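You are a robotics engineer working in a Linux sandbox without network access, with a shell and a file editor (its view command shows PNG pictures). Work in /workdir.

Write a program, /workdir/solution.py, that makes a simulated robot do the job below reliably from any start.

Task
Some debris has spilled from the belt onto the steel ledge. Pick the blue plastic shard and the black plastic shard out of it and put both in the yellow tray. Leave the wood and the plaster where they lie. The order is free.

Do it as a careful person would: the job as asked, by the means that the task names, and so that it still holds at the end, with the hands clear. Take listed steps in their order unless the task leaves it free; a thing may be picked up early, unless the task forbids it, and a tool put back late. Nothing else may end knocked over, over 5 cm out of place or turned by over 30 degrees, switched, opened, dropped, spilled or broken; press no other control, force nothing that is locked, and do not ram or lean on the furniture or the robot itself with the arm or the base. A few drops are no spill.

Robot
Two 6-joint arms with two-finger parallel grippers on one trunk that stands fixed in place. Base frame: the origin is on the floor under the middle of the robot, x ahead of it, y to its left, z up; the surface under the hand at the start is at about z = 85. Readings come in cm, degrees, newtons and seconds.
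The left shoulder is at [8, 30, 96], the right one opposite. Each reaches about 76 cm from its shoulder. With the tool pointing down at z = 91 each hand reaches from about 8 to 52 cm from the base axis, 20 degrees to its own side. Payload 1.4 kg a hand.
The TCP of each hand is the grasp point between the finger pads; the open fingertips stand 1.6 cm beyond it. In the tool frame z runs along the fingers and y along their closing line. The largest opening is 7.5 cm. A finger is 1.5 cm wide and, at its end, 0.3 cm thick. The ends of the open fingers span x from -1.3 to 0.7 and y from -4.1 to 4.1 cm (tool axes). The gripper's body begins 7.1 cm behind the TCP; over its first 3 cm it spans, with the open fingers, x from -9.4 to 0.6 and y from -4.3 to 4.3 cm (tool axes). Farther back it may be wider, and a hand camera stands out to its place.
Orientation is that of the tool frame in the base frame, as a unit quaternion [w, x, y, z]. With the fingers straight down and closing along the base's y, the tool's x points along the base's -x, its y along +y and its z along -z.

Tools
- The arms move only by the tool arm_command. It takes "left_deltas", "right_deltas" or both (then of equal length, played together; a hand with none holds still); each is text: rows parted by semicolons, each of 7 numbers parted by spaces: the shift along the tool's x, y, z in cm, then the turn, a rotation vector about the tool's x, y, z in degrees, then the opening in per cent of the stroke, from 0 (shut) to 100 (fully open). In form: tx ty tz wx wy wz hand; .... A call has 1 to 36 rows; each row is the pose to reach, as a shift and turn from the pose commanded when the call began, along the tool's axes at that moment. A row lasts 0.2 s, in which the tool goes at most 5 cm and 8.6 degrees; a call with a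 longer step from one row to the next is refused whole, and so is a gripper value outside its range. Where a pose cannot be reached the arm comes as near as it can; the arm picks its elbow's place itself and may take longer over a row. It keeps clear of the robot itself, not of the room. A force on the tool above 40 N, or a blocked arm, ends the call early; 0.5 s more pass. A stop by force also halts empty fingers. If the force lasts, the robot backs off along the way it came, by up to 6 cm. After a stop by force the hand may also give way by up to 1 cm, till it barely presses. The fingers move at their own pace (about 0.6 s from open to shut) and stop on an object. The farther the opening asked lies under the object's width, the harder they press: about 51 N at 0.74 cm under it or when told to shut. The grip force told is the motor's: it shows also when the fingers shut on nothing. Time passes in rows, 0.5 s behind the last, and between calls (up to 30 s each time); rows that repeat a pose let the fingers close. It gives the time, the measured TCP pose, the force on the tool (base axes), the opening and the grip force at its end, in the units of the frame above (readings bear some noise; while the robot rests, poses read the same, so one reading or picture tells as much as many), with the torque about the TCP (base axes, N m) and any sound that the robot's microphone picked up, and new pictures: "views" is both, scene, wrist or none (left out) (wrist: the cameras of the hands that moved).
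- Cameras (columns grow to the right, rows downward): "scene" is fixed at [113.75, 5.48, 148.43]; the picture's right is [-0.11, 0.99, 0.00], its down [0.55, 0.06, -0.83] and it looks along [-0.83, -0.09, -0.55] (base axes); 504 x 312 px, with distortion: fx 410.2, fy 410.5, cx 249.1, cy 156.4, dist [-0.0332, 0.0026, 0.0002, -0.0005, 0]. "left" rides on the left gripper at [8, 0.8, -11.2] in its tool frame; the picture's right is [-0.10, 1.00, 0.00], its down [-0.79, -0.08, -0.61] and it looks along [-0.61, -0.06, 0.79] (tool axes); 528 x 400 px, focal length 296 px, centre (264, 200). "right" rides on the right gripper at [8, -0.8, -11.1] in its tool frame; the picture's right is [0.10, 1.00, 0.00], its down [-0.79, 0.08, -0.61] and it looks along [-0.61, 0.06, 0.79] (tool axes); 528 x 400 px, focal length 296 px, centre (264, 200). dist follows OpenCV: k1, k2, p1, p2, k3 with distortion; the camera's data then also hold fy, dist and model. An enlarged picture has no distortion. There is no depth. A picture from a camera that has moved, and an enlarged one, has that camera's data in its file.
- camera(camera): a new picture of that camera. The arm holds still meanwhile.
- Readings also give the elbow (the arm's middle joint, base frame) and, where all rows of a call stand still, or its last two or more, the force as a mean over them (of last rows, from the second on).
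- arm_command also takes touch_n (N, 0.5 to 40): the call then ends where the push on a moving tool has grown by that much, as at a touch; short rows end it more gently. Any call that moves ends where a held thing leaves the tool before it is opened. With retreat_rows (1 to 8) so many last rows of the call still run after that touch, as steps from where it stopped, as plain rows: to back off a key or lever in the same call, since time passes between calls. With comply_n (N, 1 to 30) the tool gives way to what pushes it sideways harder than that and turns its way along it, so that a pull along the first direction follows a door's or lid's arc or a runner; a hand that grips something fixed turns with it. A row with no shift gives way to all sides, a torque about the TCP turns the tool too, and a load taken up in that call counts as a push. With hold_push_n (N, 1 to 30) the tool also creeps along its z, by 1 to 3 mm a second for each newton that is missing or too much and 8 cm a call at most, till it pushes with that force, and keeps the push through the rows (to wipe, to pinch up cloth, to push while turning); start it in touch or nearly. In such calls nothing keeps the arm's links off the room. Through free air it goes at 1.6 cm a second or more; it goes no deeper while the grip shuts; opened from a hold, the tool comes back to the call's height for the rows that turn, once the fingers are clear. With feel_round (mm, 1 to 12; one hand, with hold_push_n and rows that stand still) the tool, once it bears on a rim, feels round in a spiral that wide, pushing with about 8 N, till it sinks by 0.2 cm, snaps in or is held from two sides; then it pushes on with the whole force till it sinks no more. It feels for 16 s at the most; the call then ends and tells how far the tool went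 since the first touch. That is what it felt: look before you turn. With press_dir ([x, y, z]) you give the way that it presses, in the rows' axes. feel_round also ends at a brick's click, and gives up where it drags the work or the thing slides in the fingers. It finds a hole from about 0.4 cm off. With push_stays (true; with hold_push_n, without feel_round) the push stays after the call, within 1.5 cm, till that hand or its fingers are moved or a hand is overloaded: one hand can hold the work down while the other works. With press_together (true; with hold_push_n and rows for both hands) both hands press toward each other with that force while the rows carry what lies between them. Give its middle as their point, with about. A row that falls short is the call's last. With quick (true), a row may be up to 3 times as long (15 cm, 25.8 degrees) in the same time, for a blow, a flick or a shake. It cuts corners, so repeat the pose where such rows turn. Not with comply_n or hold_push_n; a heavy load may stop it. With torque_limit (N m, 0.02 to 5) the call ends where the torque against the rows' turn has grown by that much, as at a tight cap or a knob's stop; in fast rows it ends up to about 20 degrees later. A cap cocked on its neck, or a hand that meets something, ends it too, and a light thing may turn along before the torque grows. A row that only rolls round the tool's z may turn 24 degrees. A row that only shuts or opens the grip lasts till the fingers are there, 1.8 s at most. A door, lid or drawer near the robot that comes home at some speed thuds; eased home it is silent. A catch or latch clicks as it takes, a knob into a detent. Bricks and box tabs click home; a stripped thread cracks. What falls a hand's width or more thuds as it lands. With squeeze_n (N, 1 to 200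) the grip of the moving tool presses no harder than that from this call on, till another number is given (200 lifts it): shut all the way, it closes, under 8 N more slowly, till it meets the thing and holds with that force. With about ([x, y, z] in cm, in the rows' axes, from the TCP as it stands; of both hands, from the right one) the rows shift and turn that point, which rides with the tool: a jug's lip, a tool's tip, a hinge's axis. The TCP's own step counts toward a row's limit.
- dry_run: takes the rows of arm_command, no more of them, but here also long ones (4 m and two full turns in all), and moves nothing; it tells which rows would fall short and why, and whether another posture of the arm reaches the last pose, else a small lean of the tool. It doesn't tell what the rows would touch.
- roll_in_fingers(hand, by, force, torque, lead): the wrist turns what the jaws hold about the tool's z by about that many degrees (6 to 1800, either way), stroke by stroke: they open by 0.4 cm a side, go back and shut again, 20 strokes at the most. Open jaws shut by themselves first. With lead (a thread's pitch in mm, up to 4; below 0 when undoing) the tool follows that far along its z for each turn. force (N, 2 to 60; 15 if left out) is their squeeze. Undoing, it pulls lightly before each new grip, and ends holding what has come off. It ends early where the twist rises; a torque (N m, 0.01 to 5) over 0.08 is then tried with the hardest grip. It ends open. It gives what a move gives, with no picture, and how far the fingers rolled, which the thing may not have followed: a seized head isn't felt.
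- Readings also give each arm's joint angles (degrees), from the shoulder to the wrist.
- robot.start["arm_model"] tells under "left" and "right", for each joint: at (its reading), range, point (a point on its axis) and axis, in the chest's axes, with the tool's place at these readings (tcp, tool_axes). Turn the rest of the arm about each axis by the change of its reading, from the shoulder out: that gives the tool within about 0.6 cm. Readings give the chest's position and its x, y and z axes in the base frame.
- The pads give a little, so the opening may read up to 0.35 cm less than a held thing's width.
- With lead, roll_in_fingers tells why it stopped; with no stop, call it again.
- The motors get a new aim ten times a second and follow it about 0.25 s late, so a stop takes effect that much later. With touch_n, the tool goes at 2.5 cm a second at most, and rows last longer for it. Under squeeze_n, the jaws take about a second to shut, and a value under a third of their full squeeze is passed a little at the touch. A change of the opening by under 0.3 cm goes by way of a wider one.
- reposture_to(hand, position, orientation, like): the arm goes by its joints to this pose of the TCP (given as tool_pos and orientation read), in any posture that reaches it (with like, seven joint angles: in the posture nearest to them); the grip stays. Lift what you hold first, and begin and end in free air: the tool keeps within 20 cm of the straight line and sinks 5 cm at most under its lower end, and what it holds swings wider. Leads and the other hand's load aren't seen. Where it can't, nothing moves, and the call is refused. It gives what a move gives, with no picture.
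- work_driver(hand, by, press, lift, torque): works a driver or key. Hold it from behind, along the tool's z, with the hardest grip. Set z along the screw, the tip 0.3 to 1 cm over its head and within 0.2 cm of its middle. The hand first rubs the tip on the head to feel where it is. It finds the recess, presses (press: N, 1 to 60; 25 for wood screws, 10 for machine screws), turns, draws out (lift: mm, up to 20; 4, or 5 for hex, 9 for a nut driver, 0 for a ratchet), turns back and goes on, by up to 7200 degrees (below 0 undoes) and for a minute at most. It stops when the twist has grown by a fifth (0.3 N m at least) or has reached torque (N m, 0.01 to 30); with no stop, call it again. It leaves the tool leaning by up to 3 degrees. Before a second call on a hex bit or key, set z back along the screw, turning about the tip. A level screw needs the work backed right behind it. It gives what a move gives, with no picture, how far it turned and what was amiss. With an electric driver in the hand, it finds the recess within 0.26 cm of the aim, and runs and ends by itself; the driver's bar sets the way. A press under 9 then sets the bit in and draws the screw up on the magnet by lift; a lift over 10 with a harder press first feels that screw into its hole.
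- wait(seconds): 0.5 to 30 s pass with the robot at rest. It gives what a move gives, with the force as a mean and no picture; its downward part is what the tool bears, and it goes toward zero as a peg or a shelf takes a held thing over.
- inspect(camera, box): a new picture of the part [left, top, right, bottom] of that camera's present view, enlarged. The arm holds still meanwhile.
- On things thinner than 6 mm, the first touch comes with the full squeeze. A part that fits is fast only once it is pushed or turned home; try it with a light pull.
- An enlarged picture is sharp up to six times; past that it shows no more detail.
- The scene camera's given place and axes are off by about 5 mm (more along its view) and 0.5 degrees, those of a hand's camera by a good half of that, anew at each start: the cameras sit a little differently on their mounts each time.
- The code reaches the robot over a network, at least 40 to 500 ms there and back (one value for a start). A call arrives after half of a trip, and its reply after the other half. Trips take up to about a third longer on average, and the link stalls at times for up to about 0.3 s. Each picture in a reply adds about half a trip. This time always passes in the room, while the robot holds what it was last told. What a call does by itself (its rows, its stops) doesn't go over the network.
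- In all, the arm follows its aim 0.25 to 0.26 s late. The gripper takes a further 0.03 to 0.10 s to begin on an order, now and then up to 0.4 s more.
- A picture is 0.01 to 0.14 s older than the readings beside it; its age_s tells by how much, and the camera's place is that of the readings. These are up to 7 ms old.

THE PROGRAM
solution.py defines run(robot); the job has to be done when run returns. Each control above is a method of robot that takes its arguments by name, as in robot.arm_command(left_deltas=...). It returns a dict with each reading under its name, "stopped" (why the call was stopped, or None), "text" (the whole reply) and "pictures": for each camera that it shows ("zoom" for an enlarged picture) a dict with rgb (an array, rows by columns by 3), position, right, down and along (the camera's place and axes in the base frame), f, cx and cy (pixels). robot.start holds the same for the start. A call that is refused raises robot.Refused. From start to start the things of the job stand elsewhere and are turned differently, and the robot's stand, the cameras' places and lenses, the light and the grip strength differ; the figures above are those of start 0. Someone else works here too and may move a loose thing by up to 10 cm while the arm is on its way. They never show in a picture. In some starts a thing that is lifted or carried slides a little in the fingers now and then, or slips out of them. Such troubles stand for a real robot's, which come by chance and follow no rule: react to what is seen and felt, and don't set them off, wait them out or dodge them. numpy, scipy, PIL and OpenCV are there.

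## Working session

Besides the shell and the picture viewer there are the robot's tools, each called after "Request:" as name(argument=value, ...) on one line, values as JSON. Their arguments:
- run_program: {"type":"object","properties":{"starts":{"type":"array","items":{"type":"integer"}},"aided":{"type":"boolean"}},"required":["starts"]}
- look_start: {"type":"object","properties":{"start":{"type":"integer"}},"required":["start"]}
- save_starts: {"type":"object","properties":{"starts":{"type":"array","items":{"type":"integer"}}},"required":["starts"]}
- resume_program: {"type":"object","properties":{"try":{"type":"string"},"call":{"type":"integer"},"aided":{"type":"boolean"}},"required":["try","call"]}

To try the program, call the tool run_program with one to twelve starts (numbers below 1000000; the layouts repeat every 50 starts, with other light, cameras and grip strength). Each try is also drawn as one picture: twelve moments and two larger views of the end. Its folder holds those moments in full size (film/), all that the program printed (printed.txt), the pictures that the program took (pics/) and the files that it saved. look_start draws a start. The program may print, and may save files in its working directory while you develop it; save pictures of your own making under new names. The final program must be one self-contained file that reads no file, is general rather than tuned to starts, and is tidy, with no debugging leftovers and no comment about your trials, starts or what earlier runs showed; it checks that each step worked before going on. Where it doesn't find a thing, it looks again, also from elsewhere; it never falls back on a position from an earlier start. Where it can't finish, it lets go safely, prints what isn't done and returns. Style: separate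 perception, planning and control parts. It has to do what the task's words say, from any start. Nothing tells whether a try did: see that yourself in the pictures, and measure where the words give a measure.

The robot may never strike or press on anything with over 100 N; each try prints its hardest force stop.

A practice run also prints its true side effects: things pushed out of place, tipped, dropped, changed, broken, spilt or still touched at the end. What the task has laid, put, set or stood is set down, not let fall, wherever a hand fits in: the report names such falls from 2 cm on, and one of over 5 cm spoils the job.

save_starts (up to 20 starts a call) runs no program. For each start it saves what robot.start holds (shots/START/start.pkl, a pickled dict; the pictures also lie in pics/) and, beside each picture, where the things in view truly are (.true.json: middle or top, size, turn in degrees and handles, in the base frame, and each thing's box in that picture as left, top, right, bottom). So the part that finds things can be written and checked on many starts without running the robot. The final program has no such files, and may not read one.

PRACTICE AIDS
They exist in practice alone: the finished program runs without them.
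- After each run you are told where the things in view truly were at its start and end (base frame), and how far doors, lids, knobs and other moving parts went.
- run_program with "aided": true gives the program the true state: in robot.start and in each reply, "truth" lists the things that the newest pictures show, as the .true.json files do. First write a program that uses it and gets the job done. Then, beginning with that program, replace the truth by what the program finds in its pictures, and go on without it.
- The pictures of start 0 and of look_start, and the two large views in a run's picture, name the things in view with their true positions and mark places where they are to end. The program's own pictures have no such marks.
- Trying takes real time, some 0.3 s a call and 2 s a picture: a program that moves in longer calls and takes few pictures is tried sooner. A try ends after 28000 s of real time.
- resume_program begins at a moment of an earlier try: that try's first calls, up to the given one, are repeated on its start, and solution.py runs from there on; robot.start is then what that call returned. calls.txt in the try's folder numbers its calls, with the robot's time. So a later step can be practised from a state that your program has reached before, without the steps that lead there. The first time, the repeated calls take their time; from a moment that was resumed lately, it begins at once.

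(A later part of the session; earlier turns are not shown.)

```bash
cd /workdir; cat src/38_eyes.py src/40_plan.py
```

```text
class Eyes:
    """Turns the robot's replies into calibrated pictures, and keeps track of the tray."""

    def __init__(self, chains):
        self.chains = chains
        self.tracker = Tracker()
        self.mounts = {hand: Mount() for hand in chains}

    @property
    def tray(self):
        return self.tracker.tray

    def pictures(self, reply, calibrate):
        """The reply's pictures by camera. With calibrate they also update tray and arm models."""
        pictures = [Picture.read(camera, data) for camera, data in reply["pictures"].items()]
        for picture in pictures:
            if (hand := picture.camera) in self.mounts:
                self.mounts[hand].update(picture, tool_reading(reply, hand), reply[f"{hand}_width"])
        pictures = [self.prepared(picture, reply) for picture in pictures]
        if calibrate:
            self.tracker.update(pictures)
            for hand, chain in self.chains.items():
                chain.error = self.tracker.error(hand)
        return {p.camera: p.corrected(self.tracker.error(p.camera)) for p in pictures}

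    def enlarged(self, reply, hand, zoom):
        """The picture of an enlarged part of a hand's view, with the readings of `reply`."""
        picture = self.prepared(Picture.read(hand, zoom["pictures"]["zoom"]), reply)
        return picture.corrected(self.tracker.error(hand))

    def prepared(self, picture, reply):
        """The picture with the robot masked out and a hand's camera placed on its mount."""
        solids = []
        for hand, chain in self.chains.items():
            pose, opening = tool_reading(reply, hand), reply[f"{hand}_width"]
            _, _, joints, axes = chain.as_read(joint_reading(reply, hand)[None, chain.live])
            parts = pose.place(hand_parts(opening).reshape(-1, 8, 3))
            if hand == picture.camera:
                solids += list(parts[:-3])      # all but the wrist and the camera itself
                picture = replace(picture, pivot=pose.position, hinges=axes[0, 3:],
                                  position=picture.position + pose.axes @ self.mounts[hand].shift)
            else:
                ball = 4.5 * np.r_[np.eye(3), -np.eye(3)]
                solids += [*parts, *(np.r_[a + ball, b + ball] for a, b in pairwise(joints[0]))]
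        return replace(picture, hidden=picture.covering(solids, 5))


def tool_reading(reply, hand):
    w, x, y, z = reply[f"{hand}_orientation"]
    return Pose(np.array(reply[f"{hand}_tool_pos"], float),
                Rotation.from_quat([x, y, z, w]).as_matrix())


def joint_reading(reply, hand):
    return np.array(reply[f"{hand}_joint angles"], float)


# ================================================================================== planning

TRAVEL_Z = LEDGE_Z + TRAY_HEIGHT + 3.5          # height of the fingertips over the tray
ABOVE = 3.5                                     # the last and first way at a thing is upright
PITCHES = np.array([0, 4, 8, 16, 24, 30, 35, 40, -4, -10, -16, -25])
HARD = 30.0                                     # the cost of a grasp that can hardly be made
NARROW = 0.5                                    # the opening for looking and for sliding
GIVE = 1.5                                      # the soft joints take up this much of a slide
NUDGE = 45                                      # a push at one end turns a shard by this much
PARK = (33, 42, 103, 0, 16)                     # x, y, z, yaw and pitch of the left hand
SURVEYS = ([(35, 40, 104, 0, 10), (35, 22, 104, 0, 10), (46, 30, 102, 0, 10)],
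           [(50, 24, 101, -45, 20), (40, 48, 102, 0, 10), (29, 30, 102, 0, 5)],
           [(50, 8, 101, 0, 20), (52, 40, 101, 0, 25), (29, 10, 102, 0, 5)])
IN_VIEW = np.array([1.8, 0.0, 9.9])             # seen whole above the fingers (tool frame)
CAMERA = np.array([8.0, 0.0, -11.2])


def station(hand, x, y, z, yaw, pitch):
    """A pose given for the left hand, mirrored for the right one."""
    return Pose(np.array([x, SIDES[hand] * y, z], float), tool_axes(SIDES[hand] * yaw, pitch))


def leant(axes, direction, angle):
    """Tool axes leant so that fingers that pointed down point toward this level direction."""
    return turn(angle * np.cross(unit(direction), UP)) @ axes if angle else axes


def shortfall(value, wanted):
    return np.maximum(np.subtract(wanted, value), 0)


@dataclass(frozen=True)
class Bite:
    """How fingers that close across a yaw meet a thing."""
    yaw: float
    point: np.ndarray           # between the pads
    width: float
    wedge: float                # squeezes the thing out; above zero where it widens along the yaw
    skew: float                 # closing turns the thing by this much
    cost: float = 0.0


def bite_at(polygon, yaw, offset):
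    """The bite at this offset from a polygon's middle, or None beyond its end."""
    middle = centroid(polygon)
    local = (polygon - middle) @ spin(yaw)
    stations = offset + TIP_HALF_WIDTH * np.linspace(-0.8, 0.8, 3)
    a, b = local, np.roll(local, -1, axis=0)
    with np.errstate(divide="ignore", invalid="ignore"):
        share = (stations[:, None] - a[:, 0]) / (b[:, 0] - a[:, 0])
        crossings = a[:, 1] + share * (b[:, 1] - a[:, 1])
    crossed = (share >= 0) & (share <= 1)
    if not crossed.any(axis=1).all():
        return None
    sides = np.array([np.where(crossed, crossings, np.inf).min(axis=1),
                      np.where(crossed, crossings, -np.inf).max(axis=1)])
    slopes = np.degrees(np.arctan(np.diff(sides) / np.diff(stations)))
    bend = np.abs(np.diff(slopes)).min() / 2    # between two corners the polygon has no rest
    low, high = sides[0].min(), sides[1].max()
    point = middle + spin(yaw) @ [offset, (low + high) / 2]
    wedge = (slopes[1] - slopes[0]).mean() / 2
    return Bite(yaw, point, high - low, wedge, abs(slopes.mean()) + bend)


def shard_bites(shard):
    """Bites across the shard near its middle that hold even if the fingers land a little off."""
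    kind, bites = shard.kind, []
    offsets = kind.length * np.linspace(-0.42, 0.42, 13)
    for yaw in range(-150, 151, 6):
        row = [bite_at(shard.outline, yaw, offset) for offset in offsets]
        safe = [bite is not None and abs(bite.wedge) < kind.wedge for bite in row]
        for k, bite in enumerate(row[1:-1], 1):
            if all(safe[k - 1:k + 2]) and bite.width < kind.width + 1.3 and bite.skew < 40:
                cost = 0.03 * bite.wedge ** 2 + 0.012 * bite.skew ** 2 + offsets[k] ** 2
                bites.append(replace(bite, cost=cost + 0.01 * abs(yaw)))
    return sorted(bites, key=attrgetter("cost"))


def wood_bites(shard):
    """Bites across the wood in which a finger stands on the shard, so that this stays below."""
    wood, bites = hull(shard.wood), []
    for yaw in range(-150, 151, 5):
        here = []
        for offset in np.linspace(-0.4, 0.4, 9):
            if (bite := bite_at(wood, yaw, offset)) is None:
                continue
            fingers = bite.point + np.outer([1, -1], spin(yaw)[:, 1]) * (bite.width / 2 + 0.7)
            footing = -polygon_distance(shard.outline, fingers).min()
            if shard.kind is NO_SHARD:
                footing = np.inf
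            if footing > 0 and abs(bite.wedge) + bite.skew < 18:
                cost = 0.02 * bite.wedge ** 2 + 0.06 * bite.skew ** 2 + 15 * offset ** 2
                cost += 30 * shortfall(footing, 0.4) + 0.01 * abs(yaw)
                here.append(replace(bite, cost=cost))
        bites += sorted(here, key=attrgetter("cost"))[:2]
    return sorted(bites, key=attrgetter("cost"))


@dataclass(frozen=True)
class Catch:
    """The ways to grip one thing."""
    bites: list                 # best first
    surface: float              # the level on which the fingertips stand
    margin: float               # between the thing and each open finger
    leans: tuple                # as in Kind

    def opening(self, bite):
        return round(bite.width + 2 * self.margin, 1)

    def pitches(self, bite, pitches):
        """Those of the pitches that suit a bite, and their costs.

        A thin thing shoots out of leaning pads that meet its wider end with their raised corner.
        """
        steepest, contrary = self.leans
        spare = contrary - pitches * np.sign(bite.wedge)
        fit = (np.abs(pitches) <= steepest) & (spare >= 0)
        return pitches[fit], (pitch_cost(pitches, steepest) + 0.3 * shortfall(spare, 4))[fit]


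def wood_catch(shard):
    return Catch(wood_bites(shard), shard.top, 0.65, WOOD_LEANS)


def catches(shard):
    """What is to be gripped, in its order: any wood on the shard, then the shard itself."""
    own = Catch(shard_bites(shard), shard.level, 0.9, shard.kind.leans)
    return [own] if shard.wood is None else [wood_catch(shard), own]


def biting(point, level, yaw, pitch):
    """The pose that brings the pads to a bite. Leaning pads touch a little beyond their toe."""
    tip = point - 0.3 * np.sign(pitch) * spin(yaw)[:, 0]
    return Pose.with_tip(at_height(tip, level), tool_axes(yaw, pitch))


def pitch_cost(pitch, steepest):
    return 5 * np.square(pitch / steepest) + 0.1 * shortfall(pitch, 0)


def low_points(pose, opening):
    """The parts of the hand that reach down among the debris, as seen from above."""
    points = pose.place(hand_points(opening))
    return points[points[:, 2] < pose.tip[2] + DEBRIS_HEIGHT + 0.2, :2]


def crowding(pose, opening, clutter):
    """Cost of the hand coming near the clutter."""
    distances = np.linalg.norm(low_points(pose, opening)[:, None] - clutter, axis=-1)
    return 40 * shortfall(distances.min(initial=9), 0.6)


def swept(polygon, shift):
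    return hull(np.r_[polygon, polygon + shift])


def slide_toward(shard, shift):
    """A stroke along the shift, so short that the fingertips, which creep on the shard, stay on
    it and over ground that has been seen."""
    longest = min(np.linalg.norm(shift) + GIVE, 3 + shard.kind.width)
    slides = np.outer(np.linspace(longest, 2 * GIVE, 10), unit(shift))
    seen = polygon_distance(shard.field, shard.middle + slides) < -1.5
    return slides[np.argmax(seen) if seen.any() else -1]


def press_point(shard, slide):
    """Where fingertips that creep along as they slide the shard stay on it, and off its wood."""
    middle = shard.middle
    spots = np.linspace(middle, rim_of(shard.outline, 24)[0], 8).reshape(-1, 2)
    way = spots[:, None] + np.outer([-0.1, 0.15], slide)
    costs = np.linalg.norm(spots - middle, axis=1)
    costs += 10 * shortfall(-polygon_distance(shard.outline, way), 0.7).sum(axis=1)
    if shard.wood is not None:
        costs += 5 * shortfall(polygon_distance(hull(shard.wood), way), 1.6).sum(axis=1)
    return at_height(way[np.argmin(costs), 0], shard.top)


def lies_at(wood, home):
    """Whether the wood lies near enough to its border `home`, and much the same way round."""
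    near = np.linalg.norm(centroid(wood) - centroid(home)) < 4.1
    return near and abs(turn_between(wood, home)) < 21


@dataclass(frozen=True)
class Landing:
    """Where the fingertips come down, how wide they stand and by how much they may miss."""
    pose: Pose
    opening: float
    leeway: float
    cost: float
    width: float = None         # of what they are to grip
    slide: np.ndarray = None    # or else they move the shard by a level stroke of this much
    on_top: bool = False        # pressing on the shard, rather than pushing at its side


class Planner:
    """Chooses poses and routes for one arm that are within reach and clear of the tray."""

    def __init__(self, chain, tray, shunned):
        self.chain, self.tray = chain, tray
        self.shunned = shunned                  # tool axes that have just been tried in vain

    def gaps(self, places, frames, points):
        """For each pose, how near the points (tool frame) come to the tray and to the debris."""
        cloud = places[:, None] + points @ frames.transpose(0, 2, 1)
        over_debris = cloud[..., 2].min(axis=1) - LEDGE_Z - DEBRIS_HEIGHT
        if self.tray is None:
            return np.full(len(places), np.inf), over_debris
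        return self.tray.clearance(cloud).min(axis=1), over_debris

    def strain(self, poses, points, rise=ABOVE):
        """Cost of coming down to each pose: infinite out of reach or on the tray's walls."""
        gap = self.gaps(np.array([p.position for p in poses]), np.array([p.axes for p in poses]),
                        points)[0]
        room = np.where(gap > 0.3, np.inf, -1)
        for height in {rise, 0}:
            if len(left := np.flatnonzero(room > 2)):
                reach = self.chain.room([poses[k].shifted(height * UP) for k in left])
                room[left] = np.minimum(room[left], reach)
        cost = 0.25 * shortfall(room, 7) ** 2 + 4 * shortfall(gap, 1.8) ** 2
        return np.where(room > 2, cost, np.inf)

    def hidden_share(self, poses, points):
        """For each pose, the share of the points that the tray hides from the hand's camera."""
        if self.tray is None:
            return np.zeros(len(poses))
        rays = np.linspace(points, np.array([[pose.place(CAMERA)] for pose in poses]), 30)
        return (self.tray.clearance(rays) < 0).any(axis=0).mean(axis=1)

    def repetition(self, poses, reach):
        """Cost of each pose for having much the same axes as one that was tried in vain."""
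        frames = np.array([pose.axes for pose in poses])
        return sum(8 * shortfall(np.linalg.norm(frames - axes, axis=(1, 2)), reach)
                   for axes in self.shunned)

    def views(self, target):
        """Poses that show the target's surroundings steeply and past the tray, best first."""
        poses, costs = [], []
        for yaw, pitch, farther in product(range(-90, 91, 30), range(-10, 41, 10), (0, 3, 6)):
            axes = tool_axes(yaw, pitch)
            sight = axes @ (IN_VIEW - CAMERA)
            poses.append(Pose(target - axes @ IN_VIEW - farther * unit(sight), axes))
            slant = np.degrees(np.arccos(-unit(sight)[2]))
            costs.append(0.2 * slant + 0.015 * abs(yaw) + 0.3 * farther)
        costs += self.strain(poses, hand_points(NARROW), rise=0) + self.repetition(poses, 1.4)
        costs += 25 * self.hidden_share(poses, circle(target, 4.5) + UP / 2)
        return [poses[k] for k in np.argsort(costs) if np.isfinite(costs[k])]

    def landing_costs(self, poses, opening, shard, shifts=(0, 0)):
        """Cost of each pose as a place to come down at the shard, with the shard in sight."""
        rim = rim_of(shard.outline, 12)[0] + np.reshape(shifts, (-1, 1, 2))
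        hidden = self.hidden_share(poses, at_height(rim, shard.top))
        costs = np.where(hidden < 0.35, 15 * hidden, np.inf) + self.repetition(poses, 0.7)
        return costs + self.strain(poses, hand_points(opening))

    def landing(self, shard, slides_made=0):
        """The next landing: a grasp of the shard or of the wood on it, or a slide that makes
        these easier. None if there is none. Each slide made counts against a further one."""
        ahead, toll = catches(shard), 2.5 + 0.4 * slides_made ** 2
        grasps = [self.grasp(shard, catch) for catch in ahead]
        costs = [HARD if grasp is None else grasp.cost for grasp in grasps]
        options = [] if grasps[0] is None else [replace(grasps[0], cost=sum(costs))]
        if max(costs) > toll + 4:
            options += self.slides(shard, ahead, toll)
        if not options:                         # the belt's edge and grain look like clutter
            beyond = shard.clutter[:, 0] > shard.outline[:, 0].min() - 1
            options = self.slides(replace(shard, clutter=shard.clutter[~beyond]), ahead, toll)
        return min(options or self.nudges(shard), key=attrgetter("cost"), default=None)

    def grasp(self, shard, catch):
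        """The best landing for a catch, or None."""
        grasps = []
        for bite in catch.bites:
            if any(grasp.cost < bite.cost for grasp in grasps):
                break
            opening, (pitches, costs) = catch.opening(bite), catch.pitches(bite, PITCHES)
            poses = [biting(bite.point, catch.surface, bite.yaw, pitch) for pitch in pitches]
            costs = costs + self.landing_costs(poses, opening, shard)
            if np.isfinite(costs.min()):
                pose = poses[np.argmin(costs)]
                cost = bite.cost + costs.min() + crowding(pose, opening, shard.clutter)
                grasps.append(Landing(pose, opening, catch.margin - 0.35, cost, bite.width))
        return min(grasps, key=attrgetter("cost"), default=None)

    def free_shifts(self, shard):
        """Level shifts along which the shard meets neither clutter nor tray."""
        shifts = []
        for angle in range(0, 360, 20):
            for reach in (1.5, 3, 4.5, 6, 8, 10, 13):
                shift = reach * spin(angle)[0]
                clear = polygon_distance(swept(shard.outline, shift), shard.clutter)
                now = polygon_distance(shard.outline, shard.clutter)
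                if (np.any(clear < np.minimum(0.7, now - 0.05))
                        or self.tray.outside(shard.outline + shift).min() < 0):
                    break
                shifts.append(shift)
        return shifts

    def shifted_costs(self, shard, catch, shifts):
        """The cost of the catch after each of these shifts of the shard, roughly."""
        bites, best = [], np.full(len(shifts), HARD)
        for bite in catch.bites:
            if len(bites) < 8 and all(abs(bite.yaw - other.yaw) > 8 for other in bites):
                bites.append(bite)
        for bite in bites:
            opening = catch.opening(bite)
            for pitch, cost in zip(*catch.pitches(bite, np.array([0, 8, 16, 30]))):
                poses = [biting(bite.point + shift, catch.surface, bite.yaw, pitch)
                         for shift in shifts]
                costs = bite.cost + cost + self.landing_costs(poses, opening, shard, shifts)
                for k in np.flatnonzero(costs < best):
                    best[k] = min(best[k], costs[k] + crowding(poses[k], opening, shard.clutter))
        return best

    def slides(self, shard, ahead, toll):
        """Strokes that draw the shard toward where the catches ahead are easy."""
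        if not (shifts := self.free_shifts(shard)):
            return []
        costs = np.array([self.shifted_costs(shard, catch, shifts) for catch in ahead])
        totals = costs.sum(axis=0) + toll + 0.5 * np.linalg.norm(shifts, axis=1)
        strokes = []
        for k in [k for k in np.argsort(totals) if costs[0, k] < HARD][:5]:
            slide = slide_toward(shard, shifts[k])
            strokes += self.strokes(shard, press_point(shard, slide), slide, totals[k])
        return [replace(stroke, on_top=True) for stroke in strokes]

    def nudges(self, shard):
        """Pushes at an end of the shard that turn it to lie more across the arm's reach.

        Upright fingers reach farthest when they close along the reach.
        """
        length, strokes = shard.kind.length, []
        outward = unit(shard.middle - self.chain.points[0, :2])
        for yaw, side in product(heading(shard.outline) + np.array([0, 180]), (1, -1)):
            end = bite_at(shard.outline, yaw, length / 3)
            if end is None or abs(end.wedge) > 22:
                continue
            along, across = spin(yaw).T
            pivot, swing = shard.middle - 0.4 * length * along, spin(side * NUDGE)
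            contact = end.point - side * across * end.width / 2
            push = swing @ (contact - pivot) + pivot - contact
            tip = contact - 1.5 * unit(push)
            turned = (shard.outline - pivot) @ swing.T + pivot
            needed = hull(np.r_[shard.outline, turned, circle(tip, 0.7)[:, :2]])
            if self.tray.outside(needed).min() > 0:
                clear = polygon_distance(needed, shard.clutter).min(initial=9)
                cost = 10 * abs(swing @ along @ outward) + 20 * shortfall(clear, 0.5)
                strokes += self.strokes(shard, at_height(tip, shard.level), push + unit(push), cost)
        return strokes

    def strokes(self, shard, tip, slide, cost):
        """The easiest landing for a level stroke from the tip, in a list; or an empty list."""
        stances = list(product(range(-150, 151, 15), PITCHES))
        poses = [Pose.with_tip(tip, tool_axes(*stance)) for stance in stances]
        ends = [pose.shifted(at_height(slide, 0)) for pose in poses]
        strain = np.maximum(self.landing_costs(poses, NARROW, shard),
                            self.strain(ends, hand_points(NARROW)))
        awkward = [0.01 * abs(yaw) + pitch_cost(pitch, 55) for yaw, pitch in stances]
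        if np.isinf(strain[best := np.argmin(strain + awkward)]):
            return []
        return [Landing(poses[best], NARROW, 0.4, cost + 0.2 * strain[best], slide=slide)]

    def wood_shifts(self, shard, home):
        """Shifts of the wood's outline `home` that keep it clear of the shard, of the room that
        the next step will take and of the clutter, and what each of them costs."""
        def gap(polygon):
            return np.minimum(polygon_distance(polygon, home + shifts[:, None]).min(axis=1),
                              polygon_distance(home, polygon - shifts[:, None]).min(axis=1))

        shifts = np.array([reach * spin(angle)[0] for reach in np.arange(0.1, 3.7, 0.25)
                           for angle in range(0, 360, 15)])
        clear = [polygon_distance(home + shift, shard.clutter).min(initial=9) for shift in shifts]
        costs = 6 * np.linalg.norm(shifts, axis=1) + 20 * shortfall(clear, 0.4)
        if shard.kind is NO_SHARD:
            return shifts, costs
        needed = shard.outline
        if (later := self.landing(replace(shard, wood=None))) is not None:
            needed = (hull(low_points(later.pose, later.opening)) if later.slide is None
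                      else swept(shard.outline, later.slide))
        costs += 12 * shortfall(gap(shard.outline), 1.0) + 15 * shortfall(gap(needed), 0.9)
        free = gap(shard.outline) > 0.5
        return shifts[free], costs[free]

    def wood_rest(self, shard, home, held, opening):
        """Where a hand that takes the wood at the pose `held` is to lay it down.

        That is as near as may be to its border `home`. A turn too wide for the wrist is made
        in part.
        """
        shifts, shift_costs = self.wood_shifts(shard, hull(home))
        angle = turn_between(shard.wood, home)
        middle = at_height(centroid(home), shard.level)
        to_tip = at_height(held.tip[:2] - centroid(shard.wood), 0)
        outward = at_height(middle - self.chain.points[0], 0)
        poses, costs = [], []
        for left, lean in product(np.arange(0, abs(angle) + 1, 35), (0, 8, 16)):
            back = turn([0, 0, angle - np.sign(angle) * left])
            axes = leant(back @ held.axes, outward, lean)
            poses += [Pose.with_tip(middle + back @ to_tip + shift, axes)
                      for shift in at_height(shifts, 0)]
            costs += list(shift_costs + 0.25 * lean + 0.6 * left)
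        if poses:
            costs = costs + self.strain(poses, hand_points(opening))
            for k in np.flatnonzero(np.isfinite(costs)):
                costs[k] += crowding(poses[k], opening, shard.clutter)
            if np.isfinite(costs.min()):
                return poses[np.argmin(costs)]
        raise Setback("there is no room to lay the wood down")

    def run_up(self, pose, points):
        """A short level offset across the arm's reach, to the side with more room."""
        sides = np.outer([1, -1], unit(np.cross(UP, pose.tip - self.chain.points[0])))
        return sides[np.argmax(self.gaps(pose.position + sides, pose.axes[None], points)[0])]

    def tray_place(self, held, load, others):
        """A pose that lays the load (tool frame) in the tray, apart from the others.

        If it can, the hand keeps the pitch of the pose `held`. A far tray calls for it to be
        turned aside and leant outward.
        """
        kept = round(np.degrees(np.arcsin(-held.axes[2, 0])))
        spots = np.array(list(product(np.linspace(-11, 11, 11), np.linspace(-6.6, 6.6, 7))))
        tips = at_height(self.tray.centre + spots @ spin(self.tray.yaw).T, TRAY_FLOOR_Z)
        tips = tips[np.argsort(np.linalg.norm(tips - self.chain.points[0], axis=1))[:45]]
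        best = (np.inf, None)
        for leans, pitches in ([0], [kept]), ([0], [0, 8, 16, 24, 32]), ([10, 20], [0, 12, 24]):
            poses, costs = [], []
            for tip, turned, lean, pitch in product(tips, range(-90, 91, 30), leans, pitches):
                outward = at_height(tip - self.chain.points[0], 0)
                yaw = round(np.degrees(np.arctan2(outward[1], outward[0]))) + turned
                poses.append(Pose.with_tip(tip, leant(tool_axes(yaw, pitch), outward, lean)))
                costs.append(0.01 * abs(turned) + 0.15 * (lean + abs(pitch - kept))
                             + 0.2 * shortfall(self.tray.inside(tip), 9))
            laid = np.array([pose.place(load[::len(load) // 12 + 1]) for pose in poses])
            apart = np.linalg.norm(laid[:, :, None, :2] - others, axis=-1).min((1, 2), initial=9)
            costs += self.strain(poses, hand_points(4.0)) + shortfall(apart, 4) ** 2
            costs += shortfall(self.tray.inside(laid).min(axis=1), 3) ** 2
            best = min(best, (costs.min(), poses[np.argmin(costs)]), key=lambda pair: pair[0])
            if best[0] < 2.5:
                break
        if best[1] is None:
            raise Setback("no place in the tray is within reach")
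        return best[1]

    def raised(self, pose):
        """A few poses at travel height over this one, leant outward if need be, nearest first."""
        outward = unit(at_height(pose.tip - self.chain.points[0], 0))
        tips = [at_height(pose.tip, max(pose.tip[2], TRAVEL_Z)) - inward * outward
                for inward in (0, 3, 7, 12)] + [pose.tip + 4 * UP]
        leans = (0, 8, 16, 26)
        poses = [Pose.with_tip(tip, leant(pose.axes, outward, lean))
                 for tip, lean in product(tips, leans)]
        usable = self.chain.room(poses).reshape(len(tips), -1) > 2.5
        return [poses[k * len(leans) + row.argmax()] for k, row in enumerate(usable) if row.any()]

    def route(self, start, goal, points, park):
        """Joint angles at the corners of a clear way from the posture `start` to a pose."""
        here = Pose(*(part[0] for part in self.chain.forward(start[None])[:2]))
        stops = [goal, park, *self.raised(here), *self.raised(goal)]
        angles, room = self.chain.inverse(stops, self.chain.forward)
        if room[0] < 0:
            raise Setback("a pose is out of reach")
        nodes = np.r_[[start], angles]
        first, second = np.triu_indices(len(nodes), 1)
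        ways = np.linspace(nodes[first], nodes[second], 20, axis=1)
        places, frames, _, _ = self.chain.forward(ways.reshape(-1, 6))
        gaps = np.minimum(*self.gaps(places, frames, points)).reshape(len(first), -1)
        length = np.abs(nodes[first] - nodes[second]).max(axis=1)
        cost = 3 + length * (1 + 3 * (shortfall(gaps, 3) ** 2).mean(axis=1))
        least = min(0.8, gaps[0, 0], gaps[0, -1]) - 0.15
        graph = np.zeros((len(nodes),) * 2)
        graph[first, second] = np.where(gaps.min(axis=1) > least, cost, 0)
        before = dijkstra(graph, directed=False, indices=1, return_predecessors=True)[1]
        if before[0] < 0:
            raise Setback("there is no clear way past the tray")
        corners = [0]
        while corners[-1] != 1:
            corners.append(before[corners[-1]])
        return nodes[corners]
```

```bash
cd /workdir; cat src/50_control.py src/60_job.py
```

```text
# =================================================================================== control

HOVER = 2.0
ARCH = 1.5              # the hand comes down by this much at the end of each small move


class Arm:
    """Moves one arm. `aim` is its commanded pose and `load` what it holds (tool frame)."""

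    def __init__(self, robot, hand):
        self.robot, self.hand = robot, hand
        self.chain = Chain(robot.start, hand)
        self.reply = robot.start
        self.aim = tool_reading(self.reply, hand)
        self.opening = min(self.width, STROKE)
        self.load = None

    @property
    def width(self):
        return self.reply[f"{self.hand}_width"]

    @property
    def angles(self):
        return joint_reading(self.reply, self.hand)[self.chain.live]

    @property
    def pose(self):
        return self.chain.true_pose(tool_reading(self.reply, self.hand), self.angles)

    @property
    def lag(self):
        """How far the fingertips stand above their aim."""
        return tool_reading(self.reply, self.hand).tip[2] - self.aim.tip[2]

    @property
    def points(self):
        """The outer points of the hand and its load (tool frame)."""
        points = hand_points(round(max(self.width, self.opening), 1))
        return points if self.load is None else np.r_[points, self.load]

    def call(self, control, **arguments):
        try:
            return control(**arguments)
        except self.robot.Refused as refusal:
            raise Setback(f"a call was refused: {refusal}") from refusal

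    def play(self, aims, **options):
        """Commands these poses one after the other, and gives the last reply."""
        for first in range(0, len(aims), 36):
            batch = aims[first:first + 36]
            rows = [np.r_[self.aim.local(aim.position), turn_vector(self.aim.axes.T @ aim.axes),
                          100 * self.opening / STROKE] for aim in batch]
            text = ";".join(" ".join(f"{number:.3f}" for number in row) for row in rows)
            self.reply = self.call(self.robot.arm_command, **{f"{self.hand}_deltas": text},
                                   **options)
            cut_short = self.reply["stopped"] or "out of reach" in self.reply["text"]
            self.aim = tool_reading(self.reply, self.hand) if cut_short else batch[-1]
            if self.reply["stopped"]:
                raise Setback(f"a move was stopped: {self.reply['stopped']}")
        return self.reply

    def rest(self, views):
        return self.play([self.aim], views=views)

    def enlarge(self, picture, points):
        """Has the part of the hand's picture taken anew that shows these points."""
        pixels, size = picture.project(points), np.array(picture.rgb.shape[1::-1])
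        box = np.clip([pixels.min(axis=0), pixels.max(axis=0)], 0, size).astype(int)
        return self.call(self.robot.inspect, camera=self.hand, box=box.ravel().tolist())

    def follow(self, corners):
        """Goes through these joint angles, evenly from one to the next."""
        aims = []
        for a, b in pairwise(corners):
            places = self.chain.as_read(np.linspace(a, b, 10))[0]
            length = np.linalg.norm(np.diff(places, axis=0), axis=1).sum()
            rows = int(max(length / 2.0, np.linalg.norm(b - a) / 4.5)) + 1
            steps = np.r_[np.linspace(a, b, rows + 1)[1:], [b]]
            aims += [Pose(*pair) for pair in zip(*self.chain.as_read(steps)[:2])]
        self.play(aims)

    def glide(self, corners, step):
        """Moves the fingertips in straight lines through these aims, and stops at each.

        Where one on the way is out of reach, they go straight on to the last.
        """
        aims = []
        for a, b in pairwise([self.aim, *corners]):
            shift, rotation = b.tip - a.tip, turn_vector(b.axes @ a.axes.T)
            rows = int(max(np.linalg.norm(shift) / step, np.linalg.norm(rotation) / 3)) + 1
            aims += [Pose.with_tip(a.tip + share * shift, turn(share * rotation) @ a.axes)
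                     for share in np.r_[np.linspace(0, 1, rows + 1)[1:], 1]]
        self.play(aims)
        if self.aim is not aims[-1] and len(corners) > 1:
            self.glide(corners[-1:], step)

    def shift(self, shift, step=0.5):
        self.glide([self.aim.shifted(shift)], step)

    def miss(self, target):
        """The level shift and the turn that would take the fingertips to the target."""
        pose = self.pose
        return at_height(target.tip - pose.tip, 0), turn_vector(target.axes @ pose.axes.T)

    def hop(self, target, run_up):
        """Moves the fingertips to the target in an arch.

        Each hop ends the same way, so that the joints' friction leaves the hand off its aim by
        the same amount, and the next hop can allow for that.
        """
        shift, rotation = self.miss(target)
        rise = target.tip[2] - self.pose.tip[2] + self.lag
        goal = Pose.with_tip(self.aim.tip + shift + rise * UP, turn(rotation) @ self.aim.axes)
        top = goal.shifted(ARCH * UP)
        self.glide([self.aim.shifted((rise + ARCH) * UP), top.shifted(run_up), top, goal], 0.8)

    def steer(self, target, run_up):
        """Hops till the fingertips stand over the target."""
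        for _ in range(3):
            shift, rotation = self.miss(target)
            if np.linalg.norm(shift) < 0.15 and np.linalg.norm(rotation) < 1:
                return
            self.hop(target, run_up)
        if np.linalg.norm(self.miss(target)[0]) > 0.9:
            raise Setback("the hand does not get to its place")

    def rise(self):
        """Goes straight up with the fingers as they are, for something may stand between them."""
        self.shift(shortfall(self.pose.tip[2], TRAVEL_Z) * UP, step=1.2)

    def lift(self):
        self.shift((ABOVE + self.lag + 0.5) * UP, step=0.8)

    def lower(self, expected, lowest):
        """Lowers the fingertips till they rest on something or reach `lowest`; tells which."""
        if (height := self.pose.tip[2] - expected - 0.4) > 0:
            self.shift(-height * UP)
        heights = [self.pose.tip[2]]
        while heights[-1] > lowest:
            self.shift(-0.35 * UP)
            heights.append(self.pose.tip[2])
            if len(heights) > 2 and heights[-3] - heights[-1] < 0.25 or self.lag > 2.2:
                return True
        return False

    def touch_down(self, expected):
        """Sets the fingertips down lightly, and gives their height."""
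        if not self.lower(expected, expected - 2):
            raise Setback("the fingers found no ground")
        return self.pose.tip[2]

    def set_fingers(self, opening, **options):
        self.opening = float(np.clip(opening, 0, STROKE))
        self.play([self.aim] * 3, **options)

    def grip(self, outline, width, force):
        """Closes on a thing of this width whose outline (base frame) lies at the fingertips.

        A small thing would shoot out of a fast, hard grip. So the squeeze starts low and rises
        to the force, or further while the ground holds the fingers back.
        """
        self.load = self.pose.local(at_height(outline, self.pose.tip[2]))
        for squeeze in (4, 7.5, 11, 16):
            self.set_fingers(0, squeeze_n=squeeze)
            if squeeze >= force and self.width < width + 0.35:
                break
        self.check_hold()

    def check_hold(self):
        if self.width < 0.4:
            self.load = None
            raise Setback("the fingers hold nothing")

    def set_down(self, level, doubt):
        """Lowers the load on to a level that is known within `doubt`, lets it go and draws back."""
        self.lower(level, level + 0.1 - doubt)
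        self.check_hold()
        self.set_fingers(self.width + 0.9)
        self.load = None
        self.lift()


# ======================================================================================= job

SHARD_SQUEEZE, WOOD_SQUEEZE = 16, 4
PRESS = 0.7             # the aim goes this much deeper to keep the fingertips on the ground
TRIES = 20              # steps, good or bad, that may be spent on one shard
WOOD_TRIES = 4
FAULTS = (Setback, ValueError, LookupError, cv2.error)  # the last three: a picture made no sense


class Job:
    def __init__(self, robot):
        self.arms = {hand: Arm(robot, hand) for hand in SIDES}
        self.eyes = Eyes({hand: arm.chain for hand, arm in self.arms.items()})
        self.eyes.pictures(robot.start, calibrate=False)
        self.eyes.pictures({**robot.start, "pictures": {"scene": robot.start["pictures"]["scene"]}},
                           calibrate=True)
        self.busy = set(SIDES)                          # hands that are not parked
        self.surveys = cycle(SURVEYS)
        self.leads = {kind: [] for kind in SHARDS}      # where to look next, likeliest first
        self.laid = {}                                  # outlines of the shards in the tray
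        self.confirmed = set()                          # seen there since the last one was laid
        self.shunned = {hand: [] for hand in SIDES}     # tool axes of landings that failed
        self.slides_made = dict.fromkeys(SHARDS, 0)
        self.wood_home = None                           # where wood lay before it was disturbed
        self.picked_at = None

    def run(self):
        for arm in self.arms.values():
            self.attempt(f"{arm.hand} hand", arm.rise)
        steps = dict.fromkeys(SHARDS, 0)
        while due := [k for k in SHARDS if k not in self.confirmed and steps[k] < TRIES]:
            kind = min(due, key=lambda k: steps[k] // 4)
            steps[kind] += 1
            self.attempt(f"{kind.colour} shard", self.advance, kind)
        for _ in range(WOOD_TRIES):
            if self.wood_home is not None:
                self.attempt("wood", self.see_to_wood)
        for arm in self.arms.values():
            for _ in range(2):
                self.attempt(f"{arm.hand} hand", self.park, arm)
        self.report()

    def attempt(self, subject, step, *arguments):
        try:
            step(*arguments)
        except FAULTS as fault:
            print(f"{subject}: {fault}")
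            self.free_hands()

    def report(self):
        for kind in SHARDS:
            print(f"the {kind.colour} shard lies in the tray" if kind in self.confirmed
                  else f"not done: the {kind.colour} shard was not seen in the tray")
        if self.wood_home is not None:
            print("not done: the wood that lay on a shard was not seen back at its place")
        for hand, arm in self.arms.items():
            if hand in self.busy or arm.load is not None:
                print(f"not done: the {hand} hand is not clear of the work")

    def advance(self, kind):
        """Looks at a shard and takes the next step that its state calls for."""
        arm, shard = self.locate(kind)
        if self.eyes.tray is None:
            self.leads[kind] = []
            raise Setback("the tray has not been found")
        if self.eyes.tray.inside(shard.middle) > 0:
            self.laid[kind] = shard.outline
            self.confirmed.add(kind)
            return
        self.laid.pop(kind, None)
        landing = self.planner(arm).landing(shard, self.slides_made[kind])
        if landing is None:
            raise Setback("there is no way to get at it")
        self.shunned[arm.hand].append(landing.pose.axes)
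        shard = self.home_in(arm, shard, landing)
        if self.wood_home is None:
            self.wood_home = shard.wood
        if landing.slide is not None:
            self.slide(arm, shard, landing)
        elif shard.wood is not None:
            self.move_wood(arm, shard, landing.width)
        else:
            self.put_in_tray(arm, shard, landing.width)
        self.shunned[arm.hand].clear()

    def see_to_wood(self):
        """Looks at the wood that has been moved, and puts it back if it has strayed."""
        arm, wood = self.locate_wood()
        if lies_at(wood.wood, self.wood_home):
            self.wood_home = None
            return
        landing = self.planner(arm).grasp(wood, wood_catch(wood))
        if landing is None:
            raise Setback("there is no way to get at it")
        self.move_wood(arm, self.home_in(arm, wood, landing), landing.width)

    # ------------------------------------------------------------------------------ moving about

    def planner(self, arm):
        return Planner(arm.chain, self.eyes.tray, self.shunned[arm.hand])

    def go(self, arm, goal):
        park = station(arm.hand, *PARK)
        arm.follow(self.planner(arm).route(arm.angles, goal, arm.points, park))
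        if arm.load is not None:
            arm.check_hold()

    def park(self, arm):
        if arm.hand in self.busy:
            self.go(arm, station(arm.hand, *PARK))
            self.busy.remove(arm.hand)

    def engage(self, hand):
        """Gives the arm of this hand, with the other one out of its way."""
        if any(arm.load is not None for arm in self.arms.values()):
            raise Setback("a hand still holds something")
        for other in self.busy - {hand}:
            self.park(self.arms[other])
        self.busy.add(hand)
        return self.arms[hand]

    def arm_for(self, place):
        """Engages the arm on the side of this place; near the middle, the one that is at work."""
        if abs(place[1]) < 8 and len(self.busy) == 1:
            return self.engage(min(self.busy))
        return self.engage("left" if place[1] > 0 else "right")

    def free_hands(self):
        """After a setback: puts back what is still held, and lifts the hands off the ground."""
        for hand in self.busy:
            arm = self.arms[hand]
            try:
                if arm.load is not None:
                    arm.check_hold()
                    self.go(arm, self.picked_at.shifted(ABOVE * UP))
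                    arm.set_down(self.picked_at.tip[2], 0.5)
            except Setback as setback:
                print(f"{hand} hand: {setback}")
            try:
                if arm.pose.tip[2] < LEDGE_Z + ABOVE - 1:
                    arm.lift()
            except Setback as setback:
                print(f"{hand} hand: {setback}")

    # ----------------------------------------------------------------------------------- looking

    def views(self, arm, place, in_vain=()):
        return Planner(arm.chain, self.eyes.tray, in_vain).views(at_height(place, LEDGE_Z))

    def look_from(self, arm, pose):
        """Pictures by the scene camera and by the hand, whose fingers are kept out of the way."""
        arm.opening = NARROW
        self.go(arm, pose)
        return self.eyes.pictures(arm.rest("both"), calibrate=True)

    def survey(self):
        """Looks over the ledge with each hand, from other places each time, and notes leads."""
        stations, pictures = next(self.surveys), []
        for hand in SIDES:
            arm = self.engage(hand)
            for numbers in stations:
                for pose in self.planner(arm).raised(station(hand, *numbers))[:1]:
                    pictures += self.look_from(arm, pose).values()
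        for kind in SHARDS:
            found = [shard for picture in pictures
                     for shard in find_shards(picture, kind, WORK_AREA, LEDGE_Z, 0.1)]
            self.leads[kind] = best_supported(found)

    def locate(self, kind):
        """A close look at a shard, and the arm that took it."""
        if not self.leads[kind]:
            self.survey()
        while self.leads[kind]:
            place = self.leads[kind].pop(0)
            arm = self.arm_for(place)
            if (shard := self.examine(arm, kind, place)) is not None:
                self.leads[kind].insert(0, shard.middle)
                return arm, shard
        raise Setback("it is not to be seen")

    def examine(self, arm, kind, place):
        """The shard near this place, seen from close by and from other sides if need be."""
        in_vain = []
        for _ in range(3):
            for view in self.views(arm, place, in_vain)[:1]:
                picture = self.look_from(arm, view)[arm.hand]
                found = find_shards(picture, kind, around(place, 15), LEDGE_Z, 0.05)
                if found and np.linalg.norm(found[0].middle - place) > 3:
                    place = found[0].middle
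                elif found and found[0].doubt < GLIMPSE:
                    zoom = arm.enlarge(picture, circle(found[0].middle, kind.length / 2 + 2.5))
                    return study(picture, self.eyes.enlarged(arm.reply, arm.hand, zoom), found[0])
                else:
                    in_vain.append(view.axes)
        return None

    def locate_wood(self):
        """A close look at the wood that has been moved, and the arm that took it."""
        middle = at_height(centroid(self.wood_home), LEDGE_Z)
        arm = self.arm_for(middle)
        for place in (middle, *circle(middle, 7)[::3]):
            for view in self.views(arm, place)[:1]:
                picture = self.look_from(arm, view)[arm.hand]
                if (wood := find_bare_wood(picture, self.wood_home)) is not None:
                    return arm, wood
        raise Setback("it is not to be seen")

    def track(self, arm, shard, target, calibrate=False):
        """Finds the shard between the fingers again, and moves the target along with it."""
        tray = self.eyes.tray
        reply = arm.rest("both" if calibrate else "wrist")
        picture = self.eyes.pictures(reply, calibrate)[arm.hand]
        if self.eyes.tray.offset(tray) > 1.2:
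            raise Setback("the tray has been moved")
        move = refind(picture, shard)
        if move is None:
            raise Setback("it is no longer where it was")
        shift = move(target.tip[:2]) - target.tip[:2]
        return shard.moved(move), target.shifted(at_height(shift, 0))

    # ---------------------------------------------------------------------------------- handling

    def home_in(self, arm, shard, landing):
        """Sets the fingertips down as planned. Gives the shard as seen from there."""
        target, arm.opening = landing.pose, landing.opening
        run_up = self.planner(arm).run_up(target, arm.points)
        self.go(arm, target.shifted(ABOVE * UP))
        if np.linalg.norm(arm.pose.tip - target.tip - ABOVE * UP) > 2.5:
            raise Setback("the hand did not get to its place")
        shard, target = self.track(arm, shard, target, calibrate=True)
        arm.hop(target.shifted(HOVER * UP), run_up)
        shard, target = self.track(arm, shard, target)
        arm.steer(target.shifted(HOVER * UP), run_up)
        for _ in range(4):
            rise = arm.touch_down(target.tip[2]) - target.tip[2]
            shard, target = self.track(arm, replace(shard, level=shard.level + rise),
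                                       target.shifted(rise * UP))
            across = target.axes[:, 1]
            miss = arm.miss(target)[0] @ np.c_[across, np.cross(across, UP)]
            if np.abs(miss).max() < landing.leeway:
                self.picked_at = arm.pose
                return shard
            arm.hop(target.shifted(HOVER * UP), run_up)
        raise Setback("the fingers do not come down where they should")

    def slide(self, arm, shard, landing):
        """Moves the shard a little along the ledge, with any wood on it."""
        self.slides_made[shard.kind] += 1
        if landing.on_top:
            arm.shift(-PRESS * UP)
        arm.shift(at_height(landing.slide, 0))
        self.leads[shard.kind].insert(0, shard.middle + 0.6 * landing.slide)
        arm.lift()

    def move_wood(self, arm, shard, width):
        """Lifts the wood a little and lays it down as it lay at first, or just beside."""
        planner = self.planner(arm)
        rest = planner.wood_rest(shard, self.wood_home, arm.pose, round(arm.opening, 1))
        arm.grip(shard.wood, width, WOOD_SQUEEZE)
        if np.linalg.norm(arm.miss(rest)[1]) > 35:
            arm.lift()
            self.go(arm, rest.shifted(ABOVE * UP))
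        arm.hop(rest.shifted(UP), planner.run_up(rest, arm.points))
        arm.set_down(shard.level, 0.0)

    def put_in_tray(self, arm, shard, width):
        kind = shard.kind
        arm.shift(-PRESS * UP)
        arm.grip(shard.outline, width, SHARD_SQUEEZE)
        try:
            arm.lift()
            place = self.tray_place(arm)
            for _ in range(3):
                tray = self.eyes.tray
                for over in self.planner(arm).raised(place)[:1]:
                    self.go(arm, over)
                self.eyes.pictures(arm.rest("both"), calibrate=True)
                in_reach = arm.chain.room([place, place.shifted(ABOVE * UP)]).min() > 0
                if in_reach and self.eyes.tray.offset(tray) < 1.2:
                    break
                place = self.tray_place(arm)
            self.go(arm, place.shifted(ABOVE * UP))
            self.laid[kind] = place.place(arm.load)[:, :2]
            self.confirmed.clear()
            arm.set_down(place.tip[2], 1.5)
        finally:
            self.leads[kind] = [arm.pose.tip[:2], shard.middle]

    def tray_place(self, arm):
        others = np.concatenate([np.zeros((0, 2)), *self.laid.values()])
        return self.planner(arm).tray_place(self.picked_at, arm.load, others)


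def run(robot):
    Job(robot).run()
```

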